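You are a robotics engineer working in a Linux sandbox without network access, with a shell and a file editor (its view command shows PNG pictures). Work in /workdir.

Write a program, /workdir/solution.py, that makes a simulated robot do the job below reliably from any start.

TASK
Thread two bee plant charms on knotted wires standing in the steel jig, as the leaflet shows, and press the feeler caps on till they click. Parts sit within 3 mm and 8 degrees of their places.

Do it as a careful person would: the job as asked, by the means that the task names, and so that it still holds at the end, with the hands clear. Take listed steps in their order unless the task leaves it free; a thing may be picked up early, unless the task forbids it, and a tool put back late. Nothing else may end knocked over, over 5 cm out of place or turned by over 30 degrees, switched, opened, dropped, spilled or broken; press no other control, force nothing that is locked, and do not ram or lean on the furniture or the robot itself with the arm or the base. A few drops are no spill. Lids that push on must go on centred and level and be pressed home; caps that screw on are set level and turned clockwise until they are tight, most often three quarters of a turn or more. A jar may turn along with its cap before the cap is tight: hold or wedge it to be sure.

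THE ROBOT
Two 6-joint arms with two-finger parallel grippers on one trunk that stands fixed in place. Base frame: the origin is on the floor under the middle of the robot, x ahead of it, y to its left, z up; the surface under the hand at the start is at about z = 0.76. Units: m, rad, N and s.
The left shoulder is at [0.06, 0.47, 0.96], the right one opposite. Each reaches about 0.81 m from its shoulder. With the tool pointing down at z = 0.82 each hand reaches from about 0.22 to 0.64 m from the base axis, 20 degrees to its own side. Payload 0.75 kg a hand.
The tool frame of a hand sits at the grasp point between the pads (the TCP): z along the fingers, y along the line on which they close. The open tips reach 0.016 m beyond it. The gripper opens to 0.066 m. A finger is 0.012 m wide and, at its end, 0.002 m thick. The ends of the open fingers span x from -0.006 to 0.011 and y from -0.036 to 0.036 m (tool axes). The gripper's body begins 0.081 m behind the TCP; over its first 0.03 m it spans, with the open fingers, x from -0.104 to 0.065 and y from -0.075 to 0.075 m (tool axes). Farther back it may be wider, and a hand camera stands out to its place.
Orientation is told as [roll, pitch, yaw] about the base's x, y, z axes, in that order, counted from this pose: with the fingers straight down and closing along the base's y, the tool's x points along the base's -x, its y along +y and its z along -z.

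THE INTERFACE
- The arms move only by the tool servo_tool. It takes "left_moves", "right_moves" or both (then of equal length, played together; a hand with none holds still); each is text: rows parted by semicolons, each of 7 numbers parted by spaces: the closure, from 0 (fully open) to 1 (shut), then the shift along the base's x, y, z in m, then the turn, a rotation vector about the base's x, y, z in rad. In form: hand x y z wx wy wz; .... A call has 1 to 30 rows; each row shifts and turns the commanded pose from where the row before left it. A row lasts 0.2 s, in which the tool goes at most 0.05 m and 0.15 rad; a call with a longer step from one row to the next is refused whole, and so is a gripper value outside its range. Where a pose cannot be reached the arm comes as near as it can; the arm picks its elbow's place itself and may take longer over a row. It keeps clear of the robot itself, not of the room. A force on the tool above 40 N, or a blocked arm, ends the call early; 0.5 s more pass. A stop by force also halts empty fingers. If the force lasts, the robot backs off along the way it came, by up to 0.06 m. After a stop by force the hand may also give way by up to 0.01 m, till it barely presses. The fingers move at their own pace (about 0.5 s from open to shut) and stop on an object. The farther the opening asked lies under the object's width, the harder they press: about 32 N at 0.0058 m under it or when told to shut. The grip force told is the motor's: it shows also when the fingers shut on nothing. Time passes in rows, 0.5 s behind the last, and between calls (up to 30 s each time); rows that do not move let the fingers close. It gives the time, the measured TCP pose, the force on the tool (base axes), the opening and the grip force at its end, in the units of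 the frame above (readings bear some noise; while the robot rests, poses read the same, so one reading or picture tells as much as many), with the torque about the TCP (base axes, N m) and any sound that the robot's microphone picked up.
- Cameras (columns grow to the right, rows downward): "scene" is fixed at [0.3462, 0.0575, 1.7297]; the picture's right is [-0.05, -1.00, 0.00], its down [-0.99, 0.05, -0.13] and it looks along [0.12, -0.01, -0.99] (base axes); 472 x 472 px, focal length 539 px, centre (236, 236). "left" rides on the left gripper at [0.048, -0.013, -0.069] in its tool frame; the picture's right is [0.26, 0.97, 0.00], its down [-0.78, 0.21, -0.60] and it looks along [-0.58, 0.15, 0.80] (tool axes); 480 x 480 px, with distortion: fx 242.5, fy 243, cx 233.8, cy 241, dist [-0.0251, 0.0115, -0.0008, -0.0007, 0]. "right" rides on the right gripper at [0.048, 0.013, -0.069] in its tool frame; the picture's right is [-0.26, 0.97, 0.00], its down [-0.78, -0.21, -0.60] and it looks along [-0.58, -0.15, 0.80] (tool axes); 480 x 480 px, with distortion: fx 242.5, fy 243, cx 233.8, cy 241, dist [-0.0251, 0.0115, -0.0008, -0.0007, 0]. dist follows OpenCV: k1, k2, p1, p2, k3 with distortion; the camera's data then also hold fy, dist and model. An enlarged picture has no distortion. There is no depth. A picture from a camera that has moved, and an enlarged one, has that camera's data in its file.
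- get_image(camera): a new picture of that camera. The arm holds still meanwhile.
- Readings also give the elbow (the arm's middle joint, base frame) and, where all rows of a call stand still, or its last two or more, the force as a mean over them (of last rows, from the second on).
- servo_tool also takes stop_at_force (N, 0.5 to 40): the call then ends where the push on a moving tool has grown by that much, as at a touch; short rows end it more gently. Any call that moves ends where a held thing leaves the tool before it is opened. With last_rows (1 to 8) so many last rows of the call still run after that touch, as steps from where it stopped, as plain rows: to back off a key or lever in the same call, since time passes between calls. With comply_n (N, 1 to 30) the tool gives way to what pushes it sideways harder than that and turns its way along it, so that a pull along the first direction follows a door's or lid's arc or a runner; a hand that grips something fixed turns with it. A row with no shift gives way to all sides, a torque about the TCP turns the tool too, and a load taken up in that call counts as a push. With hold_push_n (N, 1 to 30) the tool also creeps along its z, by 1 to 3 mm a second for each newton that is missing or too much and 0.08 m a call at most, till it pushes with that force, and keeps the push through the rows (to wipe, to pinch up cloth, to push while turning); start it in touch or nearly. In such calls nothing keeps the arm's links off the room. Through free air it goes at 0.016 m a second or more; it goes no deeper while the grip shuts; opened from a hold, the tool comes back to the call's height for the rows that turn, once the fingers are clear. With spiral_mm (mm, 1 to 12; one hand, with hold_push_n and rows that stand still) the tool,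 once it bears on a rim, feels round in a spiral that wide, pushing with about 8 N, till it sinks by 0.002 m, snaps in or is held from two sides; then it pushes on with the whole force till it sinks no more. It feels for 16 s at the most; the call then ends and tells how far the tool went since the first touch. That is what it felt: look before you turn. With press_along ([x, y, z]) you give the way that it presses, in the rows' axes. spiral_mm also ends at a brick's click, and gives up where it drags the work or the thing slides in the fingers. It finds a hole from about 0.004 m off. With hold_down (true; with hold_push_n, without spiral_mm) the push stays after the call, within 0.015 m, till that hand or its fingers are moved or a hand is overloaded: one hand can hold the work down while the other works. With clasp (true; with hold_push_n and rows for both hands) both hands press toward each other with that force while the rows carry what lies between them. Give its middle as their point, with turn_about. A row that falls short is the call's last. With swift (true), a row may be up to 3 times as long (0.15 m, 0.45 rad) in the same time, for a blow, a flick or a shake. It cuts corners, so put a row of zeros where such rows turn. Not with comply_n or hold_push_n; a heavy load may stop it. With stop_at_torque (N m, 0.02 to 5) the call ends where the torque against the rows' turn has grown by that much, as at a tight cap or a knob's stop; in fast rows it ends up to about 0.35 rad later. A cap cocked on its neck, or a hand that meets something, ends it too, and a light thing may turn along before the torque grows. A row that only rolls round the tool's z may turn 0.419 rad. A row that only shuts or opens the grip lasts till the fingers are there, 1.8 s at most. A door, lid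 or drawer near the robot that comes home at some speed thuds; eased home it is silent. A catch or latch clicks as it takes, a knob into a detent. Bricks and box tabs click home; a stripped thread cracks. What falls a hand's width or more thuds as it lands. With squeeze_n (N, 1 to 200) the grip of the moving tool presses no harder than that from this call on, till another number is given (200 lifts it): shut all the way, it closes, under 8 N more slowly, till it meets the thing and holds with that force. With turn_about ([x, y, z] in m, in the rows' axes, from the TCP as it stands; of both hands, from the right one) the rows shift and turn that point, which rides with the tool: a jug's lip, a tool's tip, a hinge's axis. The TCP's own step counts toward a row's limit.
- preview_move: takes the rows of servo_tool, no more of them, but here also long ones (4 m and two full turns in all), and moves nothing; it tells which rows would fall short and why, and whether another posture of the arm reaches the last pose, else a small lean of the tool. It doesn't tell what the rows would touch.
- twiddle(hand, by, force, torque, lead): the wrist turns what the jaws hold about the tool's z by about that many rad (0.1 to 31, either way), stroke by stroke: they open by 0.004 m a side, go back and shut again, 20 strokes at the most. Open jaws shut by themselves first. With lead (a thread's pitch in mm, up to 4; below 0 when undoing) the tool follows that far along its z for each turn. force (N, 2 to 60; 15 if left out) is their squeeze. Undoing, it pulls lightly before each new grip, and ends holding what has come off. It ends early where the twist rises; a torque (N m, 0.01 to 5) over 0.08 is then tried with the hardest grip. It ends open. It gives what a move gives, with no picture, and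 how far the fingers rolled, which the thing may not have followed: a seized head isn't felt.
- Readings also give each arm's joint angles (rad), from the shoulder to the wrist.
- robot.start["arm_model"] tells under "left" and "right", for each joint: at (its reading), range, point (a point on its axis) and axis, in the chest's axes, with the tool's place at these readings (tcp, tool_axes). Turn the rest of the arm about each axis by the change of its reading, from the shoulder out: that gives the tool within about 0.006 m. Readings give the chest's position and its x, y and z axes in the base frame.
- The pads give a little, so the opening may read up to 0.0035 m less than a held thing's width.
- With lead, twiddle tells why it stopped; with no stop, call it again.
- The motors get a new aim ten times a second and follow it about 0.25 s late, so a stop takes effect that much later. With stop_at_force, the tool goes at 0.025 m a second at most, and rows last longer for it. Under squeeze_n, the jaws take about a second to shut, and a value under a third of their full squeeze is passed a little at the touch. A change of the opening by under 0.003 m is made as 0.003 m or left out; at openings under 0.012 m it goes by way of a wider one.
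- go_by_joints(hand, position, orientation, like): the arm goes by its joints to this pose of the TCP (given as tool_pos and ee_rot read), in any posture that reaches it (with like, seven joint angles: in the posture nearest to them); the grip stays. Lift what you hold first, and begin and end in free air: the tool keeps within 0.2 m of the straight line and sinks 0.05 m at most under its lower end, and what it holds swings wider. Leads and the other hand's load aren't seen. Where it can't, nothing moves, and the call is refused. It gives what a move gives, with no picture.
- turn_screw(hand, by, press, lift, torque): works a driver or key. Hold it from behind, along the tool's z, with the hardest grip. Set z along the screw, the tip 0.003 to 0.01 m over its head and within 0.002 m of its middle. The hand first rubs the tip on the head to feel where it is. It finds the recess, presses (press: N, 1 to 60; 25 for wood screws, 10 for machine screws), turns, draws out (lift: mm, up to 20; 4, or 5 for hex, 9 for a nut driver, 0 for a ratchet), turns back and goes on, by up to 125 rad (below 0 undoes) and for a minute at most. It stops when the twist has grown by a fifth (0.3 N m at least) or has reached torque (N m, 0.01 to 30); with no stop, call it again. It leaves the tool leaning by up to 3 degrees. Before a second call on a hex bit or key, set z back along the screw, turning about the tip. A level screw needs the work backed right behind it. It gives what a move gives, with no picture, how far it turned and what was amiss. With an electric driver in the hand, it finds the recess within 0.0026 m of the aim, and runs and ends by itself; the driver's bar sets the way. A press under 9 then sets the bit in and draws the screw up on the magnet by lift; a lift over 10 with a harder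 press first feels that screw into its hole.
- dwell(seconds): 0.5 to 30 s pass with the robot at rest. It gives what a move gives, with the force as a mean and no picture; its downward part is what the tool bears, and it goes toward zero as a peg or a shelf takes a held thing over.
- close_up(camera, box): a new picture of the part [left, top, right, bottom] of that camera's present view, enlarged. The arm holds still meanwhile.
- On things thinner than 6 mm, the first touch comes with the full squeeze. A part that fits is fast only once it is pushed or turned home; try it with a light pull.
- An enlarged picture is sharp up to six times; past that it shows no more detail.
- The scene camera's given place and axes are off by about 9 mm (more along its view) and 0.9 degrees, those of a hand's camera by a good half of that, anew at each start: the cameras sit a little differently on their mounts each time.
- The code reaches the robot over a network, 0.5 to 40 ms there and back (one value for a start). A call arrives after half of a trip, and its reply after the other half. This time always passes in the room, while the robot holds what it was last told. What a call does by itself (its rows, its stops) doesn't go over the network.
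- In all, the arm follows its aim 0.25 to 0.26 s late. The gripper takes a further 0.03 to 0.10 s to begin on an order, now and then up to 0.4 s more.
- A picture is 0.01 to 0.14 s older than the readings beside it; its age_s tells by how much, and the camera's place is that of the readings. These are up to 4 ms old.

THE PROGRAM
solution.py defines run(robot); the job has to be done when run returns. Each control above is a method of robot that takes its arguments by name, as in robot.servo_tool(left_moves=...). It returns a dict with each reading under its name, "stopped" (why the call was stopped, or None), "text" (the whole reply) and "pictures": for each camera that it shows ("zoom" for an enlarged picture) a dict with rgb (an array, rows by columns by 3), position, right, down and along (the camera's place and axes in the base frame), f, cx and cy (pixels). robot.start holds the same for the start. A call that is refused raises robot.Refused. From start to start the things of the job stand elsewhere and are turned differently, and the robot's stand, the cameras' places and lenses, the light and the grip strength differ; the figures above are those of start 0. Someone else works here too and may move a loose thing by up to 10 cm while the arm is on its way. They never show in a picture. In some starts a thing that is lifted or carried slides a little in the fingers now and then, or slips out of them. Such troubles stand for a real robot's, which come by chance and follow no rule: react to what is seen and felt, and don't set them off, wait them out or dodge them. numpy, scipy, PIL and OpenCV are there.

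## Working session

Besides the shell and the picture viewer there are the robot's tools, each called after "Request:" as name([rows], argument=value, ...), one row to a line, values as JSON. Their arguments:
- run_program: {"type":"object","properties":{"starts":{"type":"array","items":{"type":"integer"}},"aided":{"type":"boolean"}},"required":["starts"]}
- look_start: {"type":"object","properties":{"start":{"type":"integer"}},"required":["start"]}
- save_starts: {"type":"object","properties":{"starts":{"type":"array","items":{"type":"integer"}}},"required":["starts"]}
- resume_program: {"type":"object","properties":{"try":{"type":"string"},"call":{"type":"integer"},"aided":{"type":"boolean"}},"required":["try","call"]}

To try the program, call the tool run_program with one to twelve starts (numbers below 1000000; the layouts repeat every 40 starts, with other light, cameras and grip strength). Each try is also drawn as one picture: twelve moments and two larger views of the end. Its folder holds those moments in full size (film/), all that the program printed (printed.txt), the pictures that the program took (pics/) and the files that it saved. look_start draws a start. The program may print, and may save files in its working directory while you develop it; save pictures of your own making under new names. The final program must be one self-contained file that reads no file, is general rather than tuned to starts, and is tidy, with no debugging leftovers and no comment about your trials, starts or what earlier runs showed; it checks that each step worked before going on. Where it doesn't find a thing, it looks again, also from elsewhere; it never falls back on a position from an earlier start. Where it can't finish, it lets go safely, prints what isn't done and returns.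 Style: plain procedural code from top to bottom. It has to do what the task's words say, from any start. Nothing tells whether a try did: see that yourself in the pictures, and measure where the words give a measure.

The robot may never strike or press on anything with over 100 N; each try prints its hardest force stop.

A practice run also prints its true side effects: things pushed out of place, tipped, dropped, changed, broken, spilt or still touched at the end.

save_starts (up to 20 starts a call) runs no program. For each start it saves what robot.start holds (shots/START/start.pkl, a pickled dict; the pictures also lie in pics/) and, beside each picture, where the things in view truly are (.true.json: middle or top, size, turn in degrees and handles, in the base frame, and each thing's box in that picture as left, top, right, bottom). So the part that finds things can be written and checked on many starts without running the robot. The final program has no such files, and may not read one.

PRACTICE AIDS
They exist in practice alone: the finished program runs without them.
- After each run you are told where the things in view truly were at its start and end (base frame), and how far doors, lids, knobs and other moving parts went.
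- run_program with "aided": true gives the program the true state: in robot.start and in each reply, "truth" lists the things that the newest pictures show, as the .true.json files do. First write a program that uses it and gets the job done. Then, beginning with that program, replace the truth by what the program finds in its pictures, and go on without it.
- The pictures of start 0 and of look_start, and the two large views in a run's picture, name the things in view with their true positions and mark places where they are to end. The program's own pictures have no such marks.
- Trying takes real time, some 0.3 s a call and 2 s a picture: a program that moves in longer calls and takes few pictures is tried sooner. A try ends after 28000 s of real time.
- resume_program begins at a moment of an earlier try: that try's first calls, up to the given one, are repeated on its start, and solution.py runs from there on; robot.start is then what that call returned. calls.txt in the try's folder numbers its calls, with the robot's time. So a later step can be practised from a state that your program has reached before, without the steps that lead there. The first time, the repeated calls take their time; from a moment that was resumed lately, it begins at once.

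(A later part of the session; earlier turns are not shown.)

Request:
run_program(starts=[20,21,22,23,24,25,26,27,28,29,30,31])

```text
start 20: the program ran to its end; ended at 2380 s after 1318 calls; force stops 0; side effects: none; picture: runs/030_start20/film.png
truly, at the start (base frame, m): knotted twin wire middle [0.548, 0.046, 0.832], turned -90.0 degrees; tail bead middle [0.445, 0.055, 0.78], turned -90.0 degrees; striped body bead middle [0.402, -0.257, 0.771], turned 12.0 degrees; collar bead middle [0.445, 0.105, 0.779], turned -90.0 degrees; eyelet with wings middle [0.415, 0.19, 0.769], turned 112.0 degrees; eyed head bead middle [0.435, -0.247, 0.776], turned 34.0 degrees; knotted twin wire middle [0.548, -0.146, 0.832], turned -90.0 degrees; tail bead middle [0.445, -0.155, 0.78], turned -90.0 degrees; striped body bead middle [0.483, 0.058, 0.777], turned -159.0 degrees; collar bead middle [0.445, -0.205, 0.779], turned -90.0 degrees; eyelet with wings middle [0.535, -0.268, 0.766], turned -128.0 degrees; eyed head bead middle [0.626, -0.086, 0.766], turned -158.0 degrees; feeler cap middle [0.354, -0.022, 0.764], turned -44.0 degrees; feeler cap middle [0.413, -0.065, 0.774], turned 18.0 degrees; threading jig middle [0.505, -0.05, 0.784], turned -90.0 degrees; pin board middle [0.495, -0.05, 0.777], turned -90.0 degrees
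truly, at the end (base frame, m): knotted twin wire middle [0.505, -0.016, 0.834], turned 159.0 degrees; tail bead middle [0.505, -0.017, 0.832], turned 165.0 degrees; striped body bead middle [0.503, -0.085, 0.848], turned 19.0 degrees; collar bead middle [0.506, -0.016, 0.863], turned -177.0 degrees; eyelet with wings middle [0.507, -0.017, 0.874], turned 89.0 degrees; eyed head bead middle [0.501, -0.085, 0.881], turned -90.0 degrees; knotted twin wire middle [0.503, -0.085, 0.834], turned -96.0 degrees; striped body bead middle [0.506, -0.017, 0.848], turned 71.0 degrees; collar bead middle [0.502, -0.085, 0.863], turned -86.0 degrees; eyelet with wings middle [0.502, -0.085, 0.874], turned -90.0 degrees; eyed head bead middle [0.507, -0.017, 0.881], turned -93.0 degrees; feeler cap middle [0.501, -0.085, 0.9], turned 91.0 degrees; feeler cap middle [0.507, -0.017, 0.9], turned 92.0 degrees; vise jaw middle [0.329, 0.47, 0.824], slid to 0.01 (shut 0.0, open 0.03); vise crank middle [0.278, 0.47, 0.792], turned to 900.0 degrees (shut 0.0, open 2690.0); wire bending jig middle [0.53, 0.49, 0.794], turned -80.0 degrees
truly, parts that move: vise jaw slides from 0 (shut) to 30 (open) mm: 10 at the start, 10 to 10 on the way, 10 at the end; vise crank turns from 0 (shut) to 2690 (open) degrees: 900 at the start, 900 to 900 on the way, 900 at the end; tool drawer slides from 0 (shut) to 320 (open) mm: 0 at the start, 0 to 0 on the way, 0 at the end; pliers handle turns from 0 (shut) to 34 (open) degrees: 0 at the start, 0 to 0 on the way, 0 at the end
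Both charms are threaded and their caps have clicked on.

start 21: the program ran to its end; ended at 2729 s after 1512 calls; force stops 0; side effects: none; picture: runs/030_start21/film.png
truly, at the start (base frame, m): knotted twin wire middle [0.548, 0.046, 0.832], turned -90.0 degrees; tail bead middle [0.445, 0.055, 0.78], turned -90.0 degrees; striped body bead middle [0.346, -0.168, 0.771], turned -17.0 degrees; collar bead middle [0.445, 0.105, 0.779], turned -90.0 degrees; eyelet with wings middle [0.379, -0.035, 0.769], turned -9.0 degrees; eyed head bead middle [0.481, -0.14, 0.776], turned 32.0 degrees; knotted twin wire middle [0.548, -0.146, 0.832], turned -90.0 degrees; tail bead middle [0.445, -0.155, 0.78], turned -90.0 degrees; striped body bead middle [0.444, -0.069, 0.781], turned 39.0 degrees; collar bead middle [0.445, -0.205, 0.779], turned -90.0 degrees; eyelet with wings middle [0.393, 0.05, 0.773], turned -176.0 degrees; eyed head bead middle [0.42, -0.289, 0.766], turned 158.0 degrees; feeler cap middle [0.586, 0.15, 0.767], turned -121.0 degrees; feeler cap middle [0.477, -0.295, 0.764], turned -143.0 degrees; threading jig middle [0.505, -0.05, 0.784], turned -90.0 degrees; pin board middle [0.495, -0.05, 0.777], turned -90.0 degrees
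truly, at the end (base frame, m): knotted twin wire middle [0.504, -0.016, 0.834], turned -174.0 degrees; tail bead middle [0.504, -0.016, 0.833], turned -170.0 degrees; striped body bead middle [0.506, -0.086, 0.848], turned -27.0 degrees; collar bead middle [0.504, -0.017, 0.863], turned -85.0 degrees; eyelet with wings middle [0.506, -0.087, 0.874], turned 90.0 degrees; eyed head bead middle [0.506, -0.087, 0.881], turned -89.0 degrees; knotted twin wire middle [0.505, -0.086, 0.834], turned -82.0 degrees; tail bead middle [0.506, -0.086, 0.832], turned 144.0 degrees; striped body bead middle [0.505, -0.016, 0.848], turned 35.0 degrees; eyelet with wings middle [0.504, -0.017, 0.874], turned 90.0 degrees; eyed head bead middle [0.504, -0.017, 0.881], turned -91.0 degrees; feeler cap middle [0.506, -0.088, 0.9], turned 89.0 degrees; feeler cap middle [0.504, -0.017, 0.9], turned 90.0 degrees; vise jaw middle [0.329, 0.47, 0.824], slid to 0.01 (shut 0.0, open 0.03); vise crank middle [0.278, 0.47, 0.792], turned to 900.0 degrees (shut 0.0, open 2690.0); wire bending jig middle [0.53, 0.49, 0.794], turned -80.0 degrees
truly, parts that move: vise jaw slides from 0 (shut) to 30 (open) mm: 10 at the start, 10 to 10 on the way, 10 at the end; vise crank turns from 0 (shut) to 2690 (open) degrees: 900 at the start, 900 to 900 on the way, 900 at the end; pliers handle turns from 0 (shut) to 23 (open) degrees: 22.6 at the start, 22.6 to 22.6 on the way, 22.6 at the end; tool drawer slides from 0 (shut) to 320 (open) mm: 0 at the start, 0 to 0 on the way, 0 at the end
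Both charms are threaded and their caps have clicked on.

start 22: the program ran to its end; ended at 3271 s after 1756 calls; force stops 0; side effects: none; picture: runs/030_start22/film.png
truly, at the start (base frame, m): knotted twin wire middle [0.548, 0.046, 0.832], turned -90.0 degrees; tail bead middle [0.445, 0.055, 0.78], turned -90.0 degrees; striped body bead middle [0.366, 0.117, 0.771], turned -103.0 degrees; collar bead middle [0.445, 0.105, 0.779], turned -90.0 degrees; eyelet with wings middle [0.458, 0.192, 0.769], turned -85.0 degrees; eyed head bead middle [0.413, -0.181, 0.776], turned -32.0 degrees; knotted twin wire middle [0.548, -0.146, 0.832], turned -90.0 degrees; tail bead middle [0.445, -0.155, 0.78], turned -90.0 degrees; striped body bead middle [0.587, 0.017, 0.771], turned -168.0 degrees; collar bead middle [0.445, -0.205, 0.779], turned -90.0 degrees; eyelet with wings middle [0.47, -0.272, 0.764], turned 3.0 degrees; eyed head bead middle [0.565, -0.017, 0.776], turned 28.0 degrees; feeler cap middle [0.357, 0.048, 0.764], turned 162.0 degrees; feeler cap middle [0.585, -0.048, 0.767], turned -42.0 degrees; threading jig middle [0.505, -0.05, 0.784], turned -90.0 degrees; pin board middle [0.495, -0.05, 0.777], turned -90.0 degrees
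truly, at the end (base frame, m): knotted twin wire middle [0.509, -0.015, 0.834], turned -162.0 degrees; tail bead middle [0.509, -0.015, 0.833], turned -162.0 degrees; striped body bead middle [0.508, -0.087, 0.848], turned -157.0 degrees; collar bead middle [0.51, -0.014, 0.863], turned -43.0 degrees; eyelet with wings middle [0.511, -0.014, 0.874], turned -90.0 degrees; eyed head bead middle [0.507, -0.088, 0.881], turned -94.0 degrees; knotted twin wire middle [0.507, -0.087, 0.834], turned -68.0 degrees; striped body bead middle [0.51, -0.014, 0.848], turned -117.0 degrees; eyelet with wings middle [0.507, -0.088, 0.874], turned 90.0 degrees; eyed head bead middle [0.51, -0.014, 0.881], turned -91.0 degrees; feeler cap middle [0.511, -0.014, 0.9], turned 90.0 degrees; feeler cap middle [0.506, -0.089, 0.9], turned -90.0 degrees; vise jaw middle [0.329, 0.47, 0.824], slid to 0.01 (shut 0.0, open 0.03); vise crank middle [0.278, 0.47, 0.792], turned to 900.0 degrees (shut 0.0, open 2690.0); wire bending jig middle [0.53, 0.49, 0.794], turned -80.0 degrees; pair of wings middle [0.636, 0.224, 0.765], turned -87.0 degrees
truly, parts that move: vise jaw slides from 0 (shut) to 30 (open) mm: 10 at the start, 10 to 10 on the way, 10 at the end; vise crank turns from 0 (shut) to 2690 (open) degrees: 900 at the start, 900 to 900 on the way, 900 at the end; tool drawer slides from 0 (shut) to 320 (open) mm: 0 at the start, 0 to 0 on the way, 0 at the end; pliers handle turns from 0 (shut) to 23 (open) degrees: 22.6 at the start, 22.6 to 22.6 on the way, 22.6 at the end
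Both charms are threaded and their caps have clicked on.

start 23: the program ran to its end; ended at 2842 s after 1474 calls; force stops 0; side effects: none; picture: runs/030_start23/film.png
truly, at the start (base frame, m): knotted twin wire middle [0.548, 0.146, 0.832], turned -90.0 degrees; tail bead middle [0.445, 0.155, 0.78], turned -90.0 degrees; striped body bead middle [0.389, -0.122, 0.771], turned 81.0 degrees; collar bead middle [0.445, 0.205, 0.779], turned -90.0 degrees; eyelet with wings middle [0.364, 0.188, 0.769], turned -49.0 degrees; eyed head bead middle [0.374, 0.082, 0.766], turned 45.0 degrees; knotted twin wire middle [0.548, -0.046, 0.832], turned -90.0 degrees; tail bead middle [0.445, -0.055, 0.78], turned -90.0 degrees; striped body bead middle [0.381, 0.25, 0.771], turned 49.0 degrees; collar bead middle [0.445, -0.105, 0.779], turned -90.0 degrees; eyelet with wings middle [0.587, -0.002, 0.769], turned 59.0 degrees; eyed head bead middle [0.474, -0.128, 0.776], turned 16.0 degrees; feeler cap middle [0.361, 0.022, 0.764], turned -49.0 degrees; feeler cap middle [0.526, -0.217, 0.764], turned 135.0 degrees; threading jig middle [0.505, 0.05, 0.784], turned -90.0 degrees; pin board middle [0.495, 0.05, 0.777], turned -90.0 degrees
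truly, at the end (base frame, m): knotted twin wire middle [0.481, -0.004, 0.834], turned -119.0 degrees; tail bead middle [0.488, 0.066, 0.832], turned -124.0 degrees; striped body bead middle [0.48, -0.004, 0.848], turned 63.0 degrees; collar bead middle [0.489, 0.065, 0.863], turned -124.0 degrees; eyelet with wings middle [0.489, 0.065, 0.874], turned -94.0 degrees; eyed head bead middle [0.489, 0.065, 0.881], turned -92.0 degrees; tail bead middle [0.481, -0.005, 0.832], turned -90.0 degrees; striped body bead middle [0.489, 0.065, 0.848], turned 53.0 degrees; eyelet with wings middle [0.479, -0.004, 0.874], turned 86.0 degrees; eyed head bead middle [0.48, -0.005, 0.881], turned -95.0 degrees; feeler cap middle [0.49, 0.065, 0.9], turned 86.0 degrees; feeler cap middle [0.479, -0.005, 0.9], turned 84.0 degrees; vise jaw middle [0.329, 0.57, 0.824], slid to 0.01 (shut 0.0, open 0.03); vise crank middle [0.278, 0.57, 0.792], turned to 900.0 degrees (shut 0.0, open 2690.0); wire bending jig middle [0.53, 0.59, 0.794], turned -80.0 degrees; pair of wings middle [0.636, 0.324, 0.765], turned -87.0 degrees
truly, parts that move: vise jaw slides from 0 (shut) to 30 (open) mm: 10 at the start, 10 to 10 on the way, 10 at the end; vise crank turns from 0 (shut) to 2690 (open) degrees: 900 at the start, 900 to 900 on the way, 900 at the end; tool drawer slides from 0 (shut) to 320 (open) mm: 0 at the start, 0 to 0 on the way, 0 at the end; pliers handle turns from 0 (shut) to 23 (open) degrees: 22.6 at the start, 22.6 to 22.6 on the way, 22.6 at the end; pliers handle turns from 0 (shut) to 34 (open) degrees: 0 at the start, 0 to 0 on the way, 0 at the end
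Both charms are threaded and their caps have clicked on.

start 24: the program ran to its end; ended at 3314 s after 1741 calls; force stops 0; side effects: none; picture: runs/030_start24/film.png
truly, at the start (base frame, m): knotted twin wire middle [0.548, 0.046, 0.832], turned -90.0 degrees; tail bead middle [0.445, 0.055, 0.78], turned -90.0 degrees; striped body bead middle [0.558, 0.113, 0.781], turned -46.0 degrees; collar bead middle [0.445, 0.105, 0.779], turned -90.0 degrees; eyelet with wings middle [0.351, 0.115, 0.769], turned 47.0 degrees; eyed head bead middle [0.558, -0.176, 0.776], turned -47.0 degrees; knotted twin wire middle [0.548, -0.146, 0.832], turned -90.0 degrees; tail bead middle [0.445, -0.155, 0.78], turned -90.0 degrees; striped body bead middle [0.39, 0.063, 0.771], turned 41.0 degrees; collar bead middle [0.445, -0.205, 0.779], turned -90.0 degrees; eyelet with wings middle [0.59, -0.06, 0.766], turned -109.0 degrees; eyed head bead middle [0.515, 0.035, 0.776], turned 78.0 degrees; feeler cap middle [0.403, -0.046, 0.769], turned -56.0 degrees; feeler cap middle [0.361, -0.254, 0.764], turned -108.0 degrees; threading jig middle [0.505, -0.05, 0.784], turned -90.0 degrees; pin board middle [0.495, -0.05, 0.777], turned -90.0 degrees
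truly, at the end (base frame, m): knotted twin wire middle [0.476, -0.01, 0.834], turned 166.0 degrees; tail bead middle [0.476, -0.01, 0.833], turned -59.0 degrees; striped body bead middle [0.475, -0.01, 0.848], turned -47.0 degrees; collar bead middle [0.475, -0.011, 0.863], turned -165.0 degrees; eyelet with wings middle [0.475, -0.011, 0.874], turned -91.0 degrees; eyed head bead middle [0.474, -0.081, 0.881], turned -91.0 degrees; tail bead middle [0.475, -0.08, 0.832], turned -79.0 degrees; striped body bead middle [0.474, -0.08, 0.848], turned 35.0 degrees; collar bead middle [0.474, -0.081, 0.863], turned -116.0 degrees; eyelet with wings middle [0.474, -0.081, 0.874], turned -94.0 degrees; eyed head bead middle [0.475, -0.011, 0.881], turned -88.0 degrees; feeler cap middle [0.474, -0.011, 0.9], turned 89.0 degrees; feeler cap middle [0.473, -0.082, 0.9], turned 84.0 degrees; vise jaw middle [0.329, 0.47, 0.824], slid to 0.01 (shut 0.0, open 0.03); vise crank middle [0.278, 0.47, 0.792], turned to 900.0 degrees (shut 0.0, open 2690.0); wire bending jig middle [0.53, 0.49, 0.794], turned -80.0 degrees
truly, parts that move: vise jaw slides from 0 (shut) to 30 (open) mm: 10 at the start, 10 to 10 on the way, 10 at the end; vise crank turns from 0 (shut) to 2690 (open) degrees: 900 at the start, 900 to 900 on the way, 900 at the end; tool drawer slides from 0 (shut) to 320 (open) mm: 0 at the start, 0 to 0 on the way, 0 at the end
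Both charms are threaded and their caps have clicked on.

start 25: the program ran to its end; ended at 3385 s after 1954 calls; force stops 0; side effects: none; picture: runs/030_start25/film.png
truly, at the start (base frame, m): knotted twin wire middle [0.548, 0.146, 0.832], turned -90.0 degrees; tail bead middle [0.445, 0.155, 0.78], turned -90.0 degrees; striped body bead middle [0.48, -0.181, 0.771], turned 116.0 degrees; collar bead middle [0.445, 0.205, 0.779], turned -90.0 degrees; eyelet with wings middle [0.39, 0.172, 0.769], turned 52.0 degrees; eyed head bead middle [0.423, 0.235, 0.776], turned 57.0 degrees; knotted twin wire middle [0.548, -0.046, 0.832], turned -90.0 degrees; tail bead middle [0.445, -0.055, 0.78], turned -90.0 degrees; striped body bead middle [0.549, -0.177, 0.771], turned 67.0 degrees; collar bead middle [0.445, -0.105, 0.779], turned -90.0 degrees; eyelet with wings middle [0.367, 0.041, 0.769], turned -162.0 degrees; eyed head bead middle [0.401, -0.01, 0.766], turned -100.0 degrees; feeler cap middle [0.585, 0.205, 0.767], turned -36.0 degrees; feeler cap middle [0.353, -0.108, 0.764], turned 120.0 degrees; threading jig middle [0.505, 0.05, 0.784], turned -90.0 degrees; pin board middle [0.495, 0.05, 0.777], turned -90.0 degrees
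truly, at the end (base frame, m): knotted twin wire middle [0.484, 0.098, 0.834], turned -93.0 degrees; tail bead middle [0.484, 0.098, 0.833], turned -101.0 degrees; striped body bead middle [0.485, 0.097, 0.848], turned 79.0 degrees; collar bead middle [0.485, 0.097, 0.863], turned 113.0 degrees; eyelet with wings middle [0.486, 0.026, 0.874], turned -87.0 degrees; eyed head bead middle [0.485, 0.096, 0.881], turned -89.0 degrees; striped body bead middle [0.487, 0.027, 0.848], turned 65.0 degrees; collar bead middle [0.487, 0.027, 0.863], turned -23.0 degrees; eyelet with wings middle [0.485, 0.097, 0.874], turned 90.0 degrees; eyed head bead middle [0.487, 0.026, 0.881], turned -86.0 degrees; feeler cap middle [0.485, 0.096, 0.9], turned -89.0 degrees; feeler cap middle [0.486, 0.026, 0.9], turned 93.0 degrees; vise jaw middle [0.329, 0.57, 0.824], slid to 0.01 (shut 0.0, open 0.03); vise crank middle [0.278, 0.57, 0.792], turned to 900.0 degrees (shut 0.0, open 2690.0); wire bending jig middle [0.53, 0.59, 0.794], turned -80.0 degrees; pair of wings middle [0.636, 0.324, 0.765], turned -87.0 degrees
truly, parts that move: vise jaw slides from 0 (shut) to 30 (open) mm: 10 at the start, 10 to 10 on the way, 10 at the end; vise crank turns from 0 (shut) to 2690 (open) degrees: 900 at the start, 900 to 900 on the way, 900 at the end; pliers handle turns from 0 (shut) to 34 (open) degrees: 0 at the start, 0 to 0 on the way, 0 at the end; tool drawer slides from 0 (shut) to 320 (open) mm: 0 at the start, 0 to 0 on the way, 0 at the end; pliers handle turns from 0 (shut) to 23 (open) degrees: 22.6 at the start, 22.6 to 22.6 on the way, 22.6 at the end
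Both charms are threaded and their caps have clicked on.

start 26: the program ran to its end; ended at 2545 s after 1445 calls; force stops 0; side effects: none; picture: runs/030_start26/film.png
truly, at the start (base frame, m): knotted twin wire middle [0.548, 0.046, 0.832], turned -90.0 degrees; tail bead middle [0.445, 0.055, 0.78], turned -90.0 degrees; striped body bead middle [0.42, -0.119, 0.781], turned 10.0 degrees; collar bead middle [0.445, 0.105, 0.779], turned -90.0 degrees; eyelet with wings middle [0.481, 0.203, 0.769], turned -35.0 degrees; eyed head bead middle [0.437, -0.065, 0.776], turned 151.0 degrees; knotted twin wire middle [0.548, -0.146, 0.832], turned -90.0 degrees; tail bead middle [0.445, -0.155, 0.78], turned -90.0 degrees; striped body bead middle [0.399, 0.067, 0.768], turned 80.0 degrees; collar bead middle [0.445, -0.205, 0.779], turned -90.0 degrees; eyelet with wings middle [0.364, -0.123, 0.769], turned 96.0 degrees; eyed head bead middle [0.387, 0.004, 0.766], turned 129.0 degrees; feeler cap middle [0.47, 0.147, 0.773], turned -101.0 degrees; feeler cap middle [0.353, 0.068, 0.764], turned 62.0 degrees; threading jig middle [0.505, -0.05, 0.784], turned -90.0 degrees; pin board middle [0.495, -0.05, 0.777], turned -90.0 degrees
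truly, at the end (base frame, m): knotted twin wire middle [0.503, -0.016, 0.834], turned -158.0 degrees; tail bead middle [0.503, -0.016, 0.832], turned -177.0 degrees; striped body bead middle [0.503, -0.087, 0.848], turned 5.0 degrees; collar bead middle [0.502, -0.016, 0.863], turned -163.0 degrees; eyelet with wings middle [0.502, -0.016, 0.874], turned -91.0 degrees; eyed head bead middle [0.502, -0.017, 0.881], turned -92.0 degrees; tail bead middle [0.504, -0.087, 0.832], turned -92.0 degrees; striped body bead middle [0.503, -0.016, 0.848], turned 60.0 degrees; eyelet with wings middle [0.503, -0.087, 0.874], turned 89.0 degrees; eyed head bead middle [0.503, -0.087, 0.881], turned -93.0 degrees; feeler cap middle [0.503, -0.087, 0.9], turned 94.0 degrees; feeler cap middle [0.501, -0.017, 0.9], turned 89.0 degrees; wire bending jig middle [0.53, 0.49, 0.794], turned -80.0 degrees; pair of wings middle [0.636, 0.224, 0.765], turned -87.0 degrees; wing dish middle [0.655, 0.225, 0.771], turned -90.0 degrees; pair of wings middle [0.655, 0.227, 0.765], turned -94.0 degrees
truly, parts that move: tool drawer slides from 0 (shut) to 320 (open) mm: 0 at the start, 0 to 0 on the way, 0 at the end
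Both charms are threaded and their caps have clicked on.

start 27: the program ran to its end; ended at 3610 s after 1846 calls; force stops 0; side effects: none; picture: runs/030_start27/film.png
truly, at the start (base frame, m): knotted twin wire middle [0.548, 0.046, 0.832], turned -90.0 degrees; tail bead middle [0.445, 0.055, 0.78], turned -90.0 degrees; striped body bead middle [0.492, 0.164, 0.771], turned 149.0 degrees; collar bead middle [0.445, 0.105, 0.779], turned -90.0 degrees; eyelet with wings middle [0.381, -0.076, 0.769], turned 100.0 degrees; eyed head bead middle [0.375, 0.141, 0.766], turned 162.0 degrees; knotted twin wire middle [0.548, -0.146, 0.832], turned -90.0 degrees; tail bead middle [0.445, -0.155, 0.78], turned -90.0 degrees; striped body bead middle [0.452, -0.041, 0.781], turned -96.0 degrees; collar bead middle [0.445, -0.205, 0.779], turned -90.0 degrees; eyelet with wings middle [0.589, -0.074, 0.767], turned 48.0 degrees; eyed head bead middle [0.576, 0.048, 0.776], turned 20.0 degrees; feeler cap middle [0.558, 0.21, 0.764], turned 169.0 degrees; feeler cap middle [0.452, -0.306, 0.764], turned 62.0 degrees; threading jig middle [0.505, -0.05, 0.784], turned -90.0 degrees; pin board middle [0.495, -0.05, 0.777], turned -90.0 degrees
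truly, at the end (base frame, m): knotted twin wire middle [0.485, -0.028, 0.834], turned -153.0 degrees; tail bead middle [0.485, -0.028, 0.832], turned -176.0 degrees; striped body bead middle [0.479, -0.098, 0.848], turned 121.0 degrees; collar bead middle [0.484, -0.028, 0.863], turned -95.0 degrees; eyelet with wings middle [0.484, -0.028, 0.874], turned -97.0 degrees; eyed head bead middle [0.479, -0.098, 0.881], turned -93.0 degrees; knotted twin wire middle [0.48, -0.098, 0.834], turned -100.0 degrees; tail bead middle [0.479, -0.098, 0.833], turned -76.0 degrees; striped body bead middle [0.485, -0.028, 0.848], turned -104.0 degrees; collar bead middle [0.479, -0.098, 0.863], turned -92.0 degrees; eyelet with wings middle [0.479, -0.098, 0.874], turned 85.0 degrees; eyed head bead middle [0.484, -0.028, 0.881], turned -93.0 degrees; feeler cap middle [0.483, -0.029, 0.9], turned 85.0 degrees; feeler cap middle [0.479, -0.098, 0.9], turned 85.0 degrees; wire bending jig middle [0.53, 0.49, 0.794], turned -80.0 degrees; pair of wings middle [0.636, 0.224, 0.765], turned -87.0 degrees
truly, parts that move: pliers handle turns from 0 (shut) to 34 (open) degrees: 0 at the start, 0 to 0 on the way, 0 at the end; tool drawer slides from 0 (shut) to 320 (open) mm: 0 at the start, 0 to 0 on the way, 0 at the end; pliers handle turns from 0 (shut) to 23 (open) degrees: 22.6 at the start, 22.6 to 22.6 on the way, 22.6 at the end
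Both charms are threaded and their caps have clicked on.

start 28: the program ran to its end; ended at 2490 s after 1455 calls; force stops 0; side effects: none; picture: runs/030_start28/film.png
truly, at the start (base frame, m): knotted twin wire middle [0.548, 0.046, 0.832], turned -90.0 degrees; tail bead middle [0.445, 0.055, 0.78], turned -90.0 degrees; striped body bead middle [0.579, 0.075, 0.78], turned 116.0 degrees; collar bead middle [0.445, 0.105, 0.779], turned -90.0 degrees; eyelet with wings middle [0.428, 0.194, 0.769], turned 115.0 degrees; eyed head bead middle [0.397, 0.028, 0.766], turned 108.0 degrees; knotted twin wire middle [0.548, -0.146, 0.832], turned -90.0 degrees; tail bead middle [0.445, -0.155, 0.78], turned -90.0 degrees; striped body bead middle [0.356, 0.074, 0.771], turned 110.0 degrees; collar bead middle [0.445, -0.205, 0.779], turned -90.0 degrees; eyelet with wings middle [0.56, -0.045, 0.779], turned -121.0 degrees; eyed head bead middle [0.524, -0.218, 0.776], turned -54.0 degrees; feeler cap middle [0.385, 0.12, 0.764], turned 25.0 degrees; feeler cap middle [0.572, -0.241, 0.774], turned 24.0 degrees; threading jig middle [0.505, -0.05, 0.784], turned -90.0 degrees; pin board middle [0.495, -0.05, 0.777], turned -90.0 degrees
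truly, at the end (base frame, m): knotted twin wire middle [0.504, -0.016, 0.834], turned -159.0 degrees; tail bead middle [0.504, -0.017, 0.832], turned -167.0 degrees; striped body bead middle [0.503, -0.017, 0.848], turned 111.0 degrees; collar bead middle [0.503, -0.017, 0.863], turned -162.0 degrees; eyelet with wings middle [0.503, -0.017, 0.874], turned 90.0 degrees; eyed head bead middle [0.503, -0.017, 0.881], turned -89.0 degrees; knotted twin wire middle [0.505, -0.086, 0.834], turned -89.0 degrees; tail bead middle [0.504, -0.087, 0.832], turned -92.0 degrees; striped body bead middle [0.505, -0.087, 0.848], turned 156.0 degrees; eyelet with wings middle [0.505, -0.088, 0.874], turned -91.0 degrees; eyed head bead middle [0.504, -0.087, 0.881], turned -92.0 degrees; feeler cap middle [0.502, -0.018, 0.9], turned 90.0 degrees; feeler cap middle [0.504, -0.088, 0.9], turned 90.0 degrees; wire bending jig middle [0.53, 0.49, 0.794], turned -80.0 degrees; pair of wings middle [0.636, 0.224, 0.765], turned -87.0 degrees; wing dish middle [0.655, 0.225, 0.771], turned -90.0 degrees
truly, parts that move: pliers handle turns from 0 (shut) to 34 (open) degrees: 0 at the start, 0 to 0 on the way, 0 at the end; tool drawer slides from 0 (shut) to 320 (open) mm: 0 at the start, 0 to 0 on the way, 0 at the end; pliers handle turns from 0 (shut) to 23 (open) degrees: 22.6 at the start, 22.6 to 22.6 on the way, 22.6 at the end
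Both charms are threaded and their caps have clicked on.

start 29: the program ran to its end; ended at 3263 s after 2027 calls; force stops 0; side effects: none; picture: runs/030_start29/film.png
truly, at the start (base frame, m): knotted twin wire middle [0.548, 0.046, 0.832], turned -90.0 degrees; tail bead middle [0.445, 0.055, 0.78], turned -90.0 degrees; striped body bead middle [0.548, -0.171, 0.781], turned 8.0 degrees; collar bead middle [0.445, 0.105, 0.779], turned -90.0 degrees; eyelet with wings middle [0.382, 0.005, 0.764], turned -135.0 degrees; eyed head bead middle [0.378, 0.111, 0.766], turned -155.0 degrees; knotted twin wire middle [0.548, -0.146, 0.832], turned -90.0 degrees; tail bead middle [0.445, -0.155, 0.78], turned -90.0 degrees; striped body bead middle [0.383, -0.204, 0.771], turned 55.0 degrees; collar bead middle [0.445, -0.205, 0.779], turned -90.0 degrees; eyelet with wings middle [0.558, -0.294, 0.769], turned 146.0 degrees; eyed head bead middle [0.434, -0.075, 0.776], turned -114.0 degrees; feeler cap middle [0.491, -0.157, 0.774], turned -143.0 degrees; feeler cap middle [0.44, -0.255, 0.767], turned 135.0 degrees; threading jig middle [0.505, -0.05, 0.784], turned -90.0 degrees; pin board middle [0.495, -0.05, 0.777], turned -90.0 degrees
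truly, at the end (base frame, m): knotted twin wire middle [0.482, 0.003, 0.834], turned -152.0 degrees; tail bead middle [0.482, 0.003, 0.833], turned -166.0 degrees; striped body bead middle [0.483, 0.002, 0.848], turned -56.0 degrees; collar bead middle [0.483, 0.002, 0.863], turned -173.0 degrees; eyelet with wings middle [0.483, 0.002, 0.874], turned 96.0 degrees; eyed head bead middle [0.483, 0.002, 0.881], turned -84.0 degrees; tail bead middle [0.486, -0.066, 0.832], turned -88.0 degrees; collar bead middle [0.486, -0.066, 0.863], turned -32.0 degrees; eyelet with wings middle [0.485, -0.066, 0.874], turned -85.0 degrees; eyed head bead middle [0.485, -0.066, 0.881], turned -86.0 degrees; feeler cap middle [0.485, -0.066, 0.9], turned 95.0 degrees; feeler cap middle [0.484, 0.002, 0.9], turned 94.0 degrees; vise jaw middle [0.329, 0.47, 0.824], slid to 0.01 (shut 0.0, open 0.03); vise crank middle [0.278, 0.47, 0.792], turned to 900.0 degrees (shut 0.0, open 2690.0); wire bending jig middle [0.53, 0.49, 0.794], turned -80.0 degrees; pair of wings middle [0.636, 0.224, 0.765], turned -87.0 degrees
truly, parts that move: vise jaw slides from 0 (shut) to 30 (open) mm: 10 at the start, 10 to 10 on the way, 10 at the end; vise crank turns from 0 (shut) to 2690 (open) degrees: 900 at the start, 900 to 900 on the way, 900 at the end; pliers handle turns from 0 (shut) to 34 (open) degrees: 0 at the start, 0 to 0 on the way, 0 at the end; tool drawer slides from 0 (shut) to 320 (open) mm: 0 at the start, 0 to 0 on the way, 0 at the end
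Both charms are threaded and their caps have clicked on.

start 30: the program ran to its end; ended at 2920 s after 1590 calls; force stops 0; side effects: none; picture: runs/030_start30/film.png
truly, at the start (base frame, m): knotted twin wire middle [0.548, 0.046, 0.832], turned -90.0 degrees; tail bead middle [0.445, 0.055, 0.78], turned -90.0 degrees; striped body bead middle [0.554, -0.058, 0.781], turned -2.0 degrees; collar bead middle [0.445, 0.105, 0.779], turned -90.0 degrees; eyelet with wings middle [0.554, 0.181, 0.769], turned -127.0 degrees; eyed head bead middle [0.402, -0.21, 0.766], turned -42.0 degrees; knotted twin wire middle [0.548, -0.146, 0.832], turned -90.0 degrees; tail bead middle [0.445, -0.155, 0.78], turned -90.0 degrees; striped body bead middle [0.355, 0.052, 0.771], turned 52.0 degrees; collar bead middle [0.445, -0.205, 0.779], turned -90.0 degrees; eyelet with wings middle [0.413, -0.067, 0.773], turned -51.0 degrees; eyed head bead middle [0.378, -0.027, 0.766], turned 113.0 degrees; feeler cap middle [0.354, 0.112, 0.764], turned 121.0 degrees; feeler cap middle [0.55, -0.274, 0.764], turned 48.0 degrees; threading jig middle [0.505, -0.05, 0.784], turned -90.0 degrees; pin board middle [0.495, -0.05, 0.777], turned -90.0 degrees
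truly, at the end (base frame, m): knotted twin wire middle [0.525, -0.004, 0.834], turned -153.0 degrees; tail bead middle [0.525, -0.004, 0.833], turned -58.0 degrees; striped body bead middle [0.524, -0.003, 0.848], turned 29.0 degrees; collar bead middle [0.524, -0.003, 0.863], turned -177.0 degrees; eyelet with wings middle [0.524, -0.003, 0.874], turned 93.0 degrees; eyed head bead middle [0.523, -0.003, 0.881], turned -86.0 degrees; knotted twin wire middle [0.532, -0.076, 0.834], turned -83.0 degrees; striped body bead middle [0.532, -0.076, 0.848], turned 106.0 degrees; eyelet with wings middle [0.532, -0.076, 0.874], turned 95.0 degrees; eyed head bead middle [0.533, -0.076, 0.881], turned -86.0 degrees; feeler cap middle [0.524, -0.002, 0.9], turned 99.0 degrees; feeler cap middle [0.533, -0.076, 0.9], turned 95.0 degrees; vise jaw middle [0.329, 0.47, 0.824], slid to 0.01 (shut 0.0, open 0.03); vise crank middle [0.278, 0.47, 0.792], turned to 900.0 degrees (shut 0.0, open 2690.0); wire bending jig middle [0.53, 0.49, 0.794], turned -80.0 degrees; pair of wings middle [0.636, 0.224, 0.765], turned -87.0 degrees
truly, parts that move: vise jaw slides from 0 (shut) to 30 (open) mm: 10 at the start, 10 to 10 on the way, 10 at the end; vise crank turns from 0 (shut) to 2690 (open) degrees: 900 at the start, 900 to 900 on the way, 900 at the end; pliers handle turns from 0 (shut) to 34 (open) degrees: 0 at the start, 0 to 0 on the way, 0 at the end
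Both charms are threaded and their caps have clicked on.

start 31: the program ran to its end; ended at 3543 s after 1857 calls; force stops 0; side effects: none; picture: runs/030_start31/film.png
truly, at the start (base frame, m): knotted twin wire middle [0.548, 0.046, 0.832], turned -90.0 degrees; tail bead middle [0.445, 0.055, 0.78], turned -90.0 degrees; striped body bead middle [0.38, 0.02, 0.771], turned 111.0 degrees; collar bead middle [0.445, 0.105, 0.779], turned -90.0 degrees; eyelet with wings middle [0.368, 0.097, 0.769], turned 78.0 degrees; eyed head bead middle [0.589, 0.07, 0.766], turned 73.0 degrees; knotted twin wire middle [0.548, -0.146, 0.832], turned -90.0 degrees; tail bead middle [0.445, -0.155, 0.78], turned -90.0 degrees; striped body bead middle [0.405, -0.271, 0.771], turned 153.0 degrees; collar bead middle [0.445, -0.205, 0.779], turned -90.0 degrees; eyelet with wings middle [0.397, -0.214, 0.769], turned 84.0 degrees; eyed head bead middle [0.589, -0.285, 0.766], turned 59.0 degrees; feeler cap middle [0.567, 0.126, 0.774], turned -120.0 degrees; feeler cap middle [0.585, -0.208, 0.767], turned -46.0 degrees; threading jig middle [0.505, -0.05, 0.784], turned -90.0 degrees; pin board middle [0.495, -0.05, 0.777], turned -90.0 degrees
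truly, at the end (base frame, m): knotted twin wire middle [0.488, -0.031, 0.834], turned 166.0 degrees; tail bead middle [0.488, -0.03, 0.833], turned -65.0 degrees; striped body bead middle [0.487, -0.031, 0.848], turned 33.0 degrees; collar bead middle [0.487, -0.031, 0.863], turned -171.0 degrees; eyelet with wings middle [0.487, -0.031, 0.874], turned 85.0 degrees; eyed head bead middle [0.487, -0.032, 0.881], turned -96.0 degrees; tail bead middle [0.483, -0.099, 0.833], turned 149.0 degrees; striped body bead middle [0.483, -0.098, 0.848], turned 149.0 degrees; collar bead middle [0.484, -0.098, 0.863], turned 55.0 degrees; eyelet with wings middle [0.483, -0.098, 0.874], turned -99.0 degrees; eyed head bead middle [0.484, -0.097, 0.881], turned -96.0 degrees; feeler cap middle [0.487, -0.032, 0.9], turned -96.0 degrees; feeler cap middle [0.484, -0.097, 0.9], turned 85.0 degrees; vise jaw middle [0.329, 0.47, 0.824], slid to 0.01 (shut 0.0, open 0.03); vise crank middle [0.278, 0.47, 0.792], turned to 900.0 degrees (shut 0.0, open 2690.0); wire bending jig middle [0.53, 0.49, 0.794], turned -80.0 degrees
truly, parts that move: vise jaw slides from 0 (shut) to 30 (open) mm: 10 at the start, 10 to 10 on the way, 10 at the end; vise crank turns from 0 (shut) to 2690 (open) degrees: 900 at the start, 900 to 900 on the way, 900 at the end; pliers handle turns from 0 (shut) to 34 (open) degrees: 0 at the start, 0 to 0 on the way, 0 at the end; tool drawer slides from 0 (shut) to 320 (open) mm: 0 at the start, 0 to 0 on the way, 0 at the end
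Both charms are threaded and their caps have clicked on.
```

```bash
cd /workdir; for s in $(seq 20 31); do echo "== $s $(tail -1 runs/030_start$s/log.txt)"; grep "END \(wire\|wings\|head\|cap\)" runs/030_start$s/log.txt | cut -d' ' -f3- | sed 's/  */ /g' | tr '\n' '|'; echo; done; ls runs/030_start24 runs/030_start24/film
```

```text
== 20 2379.6 v263 cpu 334.177035692 wall 2850.0414729118347
END wire [ 11.89 34.75 135.27] yaw -0.1 tilt 1.4|END wings [ 11.95 33.33 111.87] yaw -0.2 tilt 1.5|END head [ 12.36 32.62 122.25] yaw -3.1 tilt 1.0|END cap [ 13.53 33.26 134.86] yaw 2.3 tilt 1.8|END wire [ 8.53 -33.66 135.29] yaw -0.1 tilt 0.8|END wings [ 6.88 -34.89 111.69] yaw 0.5 tilt 1.8|END head [ 6.4 -35.02 121.56] yaw 0.6 tilt 2.5|END cap [ 6.53 -35.59 134.38] yaw -179.3 tilt 1.8|
== 21 2729.1 v287 cpu 365.516805231 wall 3134.375073194504
END wire [ 11.33 31.9 135.25] yaw 0.0 tilt 1.7|END wings [ 9.37 32.88 111.1 ] yaw -0.2 tilt 0.8|END head [ 9.19 33.29 121.21] yaw 0.3 tilt 163.1|END cap [ 9.28 33.26 133.97] yaw 0.3 tilt 1.1|END wire [ 8.77 -38.04 135.27] yaw 0.1 tilt 1.4|END wings [ 10.48 -36.64 111.95] yaw -179.7 tilt 1.3|END head [ 10.88 -36.3 122.01] yaw 1.2 tilt 1.3|END cap [ 11.5 -37.08 134.58] yaw -0.6 tilt 1.0|
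== 22 3271.5 v361 cpu 445.583080105 wall 3615.18483042717
END wire [ 14.25 36.35 135.26] yaw 0.0 tilt 1.6|END wings [ 12.57 37.62 111.3 ] yaw -179.1 tilt 1.5|END head [ 13.03 37.78 121.23] yaw 0.1 tilt 1.4|END cap [ 13.24 37.79 134.18] yaw 0.9 tilt 1.7|END wire [ 14.61 -34.35 135.27] yaw 0.5 tilt 1.3|END wings [ 9.75 -36.94 111.35] yaw 0.3 tilt 2.2|END head [ 10.44 -37.17 121.33] yaw -3.9 tilt 2.0|END cap [ 10.09 -37.44 134.08] yaw 0.1 tilt 2.0|
== 23 2841.6 v298 cpu 412.325447463 wall 3238.611871957779
END wire [ 15.06 37.09 135.25] yaw 0.1 tilt 1.7|END wings [ 14.02 35.59 111.53] yaw 179.9 tilt 0.9|END head [ 14.92 35.78 121.46] yaw 2.2 tilt 1.7|END cap [ 15.02 35.66 134.22] yaw -0.1 tilt 1.8|END wire [ 15.04 -35.46 135.25] yaw 0.2 tilt 1.7|END wings [ 9.7 -34.18 111.21] yaw 179.9 tilt 2.0|END head [ 11.02 -34.13 121.05] yaw -2.0 tilt 2.1|END cap [ 10.56 -34.59 133.94] yaw 177.8 tilt 2.0|
== 24 3314.3 v346 cpu 442.090030282 wall 3688.4874753952026
END wire [ 9.53 33.9 135.29] yaw 0.0 tilt 0.9|END wings [ 10.28 33.57 111.64] yaw 0.6 tilt 0.7|END head [ 10.89 33.76 121.59] yaw 2.1 tilt 2.0|END cap [ 10.2 33.51 133.99] yaw 0.2 tilt 1.3|END wire [ 10.72 -35.51 135.3 ] yaw 0.1 tilt 0.3|END wings [ 9.49 -36.88 111.44] yaw 176.2 tilt 2.1|END head [ 10.64 -36.98 121.52] yaw 0.3 tilt 2.4|END cap [ 9.87 -37.86 134.22] yaw 174.6 tilt 1.8|
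== 25 3385.2 v374 cpu 461.412516016 wall 4086.5271384716034
END wire [ 16.11 29.38 135.25] yaw 0.2 tilt 1.7|END wings [ 16.3 30.44 111.97] yaw 174.8 tilt 1.5|END head [ 16.37 29.93 121.87] yaw -4.3 tilt 1.7|END cap [ 16.12 29.6 134.5 ] yaw 176.7 tilt 1.4|END wire [ 10.91 -40.8 135.25] yaw -0.7 tilt 1.7|END wings [ 12.45 -40.14 111.54] yaw -1.8 tilt 1.7|END head [ 12.88 -40.57 121.32] yaw -0.5 tilt 2.3|END cap [ 12.38 -40.39 134.39] yaw -1.8 tilt 1.8|
== 26 2545.0 v288 cpu 367.619976154 wall 3056.546478033066
END wire [ 8.29 33.79 135.29] yaw -0.0 tilt 0.8|END wings [ 7.13 33.44 111.58] yaw -0.2 tilt 1.4|END head [ 7.7 32.91 121.26] yaw -2.0 tilt 2.1|END cap [ 7.17 32.8 133.81] yaw -1.4 tilt 1.8|END wire [ 6.44 -36.81 135.25] yaw -0.2 tilt 1.7|END wings [ 7.83 -37.27 111.47] yaw -1.5 tilt 1.5|END head [ 8.79 -38.02 121.47] yaw -3.3 tilt 1.1|END cap [ 8.84 -37.8 134.28] yaw -176.5 tilt 1.3|
== 27 3610.3 v346 cpu 520.694818919 wall 4029.5766615867615
END wire [ 12.06 33.55 135.28] yaw 0.2 tilt 1.2|END wings [ 8.6 34.04 111.54] yaw 178.9 tilt 1.5|END head [ 9.45 34.25 121.64] yaw 1.5 tilt 3.0|END cap [ 8.67 34.34 134.61] yaw -179.9 tilt 1.5|END wire [ 12.36 -33.15 135.29] yaw 0.3 tilt 0.9|END wings [ 10.15 -35.37 111.66] yaw -0.2 tilt 1.3|END head [ 9.91 -35.37 121.41] yaw 1.4 tilt 1.2|END cap [ 9.77 -35.56 134.04] yaw 0.1 tilt 0.7|
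== 28 2490.2 v272 cpu 329.169876316 wall 2766.3274476528168
END wire [ 8.71 32.65 135.27] yaw -0.2 tilt 1.4|END wings [ 8.5 32.78 112.17] yaw 179.8 tilt 1.9|END head [ 9.48 32.82 121.53] yaw 0.8 tilt 1.5|END cap [ 8.17 32.27 134.26] yaw -0.1 tilt 1.6|END wire [ 9.88 -37.31 135.28] yaw -0.0 tilt 1.2|END wings [ 9.63 -37.65 111.3 ] yaw 179.7 tilt 1.5|END head [ 10.17 -37.43 121.39] yaw -1.6 tilt 1.8|END cap [ 10.29 -37.78 134.17] yaw 0.4 tilt 1.4|
== 29 3262.7 v361 cpu 436.774088075 wall 4076.7139756679535
END wire [ 15.63 30.78 135.07] yaw 0.3 tilt 3.7|END wings [ 15.69 32.88 111.47] yaw 1.0 tilt 1.6|END head [ 16.27 32.59 120.97] yaw 1.1 tilt 1.8|END cap [ 16.22 32.62 133.84] yaw 179.0 tilt 1.3|END wire [ 12.17 -33.39 135.27] yaw -0.1 tilt 1.3|END wings [ 11.38 -34.89 111.59] yaw 179.6 tilt 2.4|END head [ 12.15 -35.28 121.51] yaw -1.0 tilt 2.0|END cap [ 10.98 -35.03 134.24] yaw 0.1 tilt 1.6|
== 30 2919.6 v315 cpu 467.114840763 wall 3361.449250936508
END wire [ 8.37 35.52 135.28] yaw 0.1 tilt 1.0|END wings [ 8.69 37.71 111.31] yaw -2.1 tilt 1.8|END head [ 8.82 38.61 121.27] yaw -0.6 tilt 1.3|END cap [ 9.73 38.03 133.84] yaw -176.0 tilt 1.9|END wire [ 13.89 -36.41 135.23] yaw 0.1 tilt 2.1|END wings [ 11.33 -36.24 111.53] yaw 179.3 tilt 0.9|END head [ 12.7 -36.32 121.67] yaw -0.8 tilt 0.8|END cap [ 13.13 -36.71 134.15] yaw -179.7 tilt 1.0|
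== 31 3543.5 v356 cpu 477.321106144 wall 4076.631231069565
END wire [ 11.47 35.7 135.3 ] yaw 0.3 tilt 0.3|END wings [ 11.3 34.91 111.68] yaw 1.0 tilt 1.3|END head [ 12.47 35.02 121.54] yaw -0.3 tilt 1.7|END cap [ 12.3 34.47 134.45] yaw 179.6 tilt 1.4|END wire [ 14.43 -29.71 135.15] yaw 0.2 tilt 3.0|END wings [ 14.55 -31.67 111.85] yaw 177.1 tilt 1.3|END head [ 15.8 -31.36 121.68] yaw 0.6 tilt 1.5|END cap [ 15.85 -31.56 134.36] yaw -178.8 tilt 1.4|
runs/030_start24:
calls.txt
dump.pkl
film
film.png
log.txt
map1.png
map2.png
pics
printed.txt
solution.py

runs/030_start24/film:
00_0s.png
01_50s.png
02_151s.png
03_270s.png
04_458s.png
05_875s.png
06_1083s.png
07_1484s.png
08_1828s.png
09_2251s.png
10_3076s.png
11_3314s.png
```

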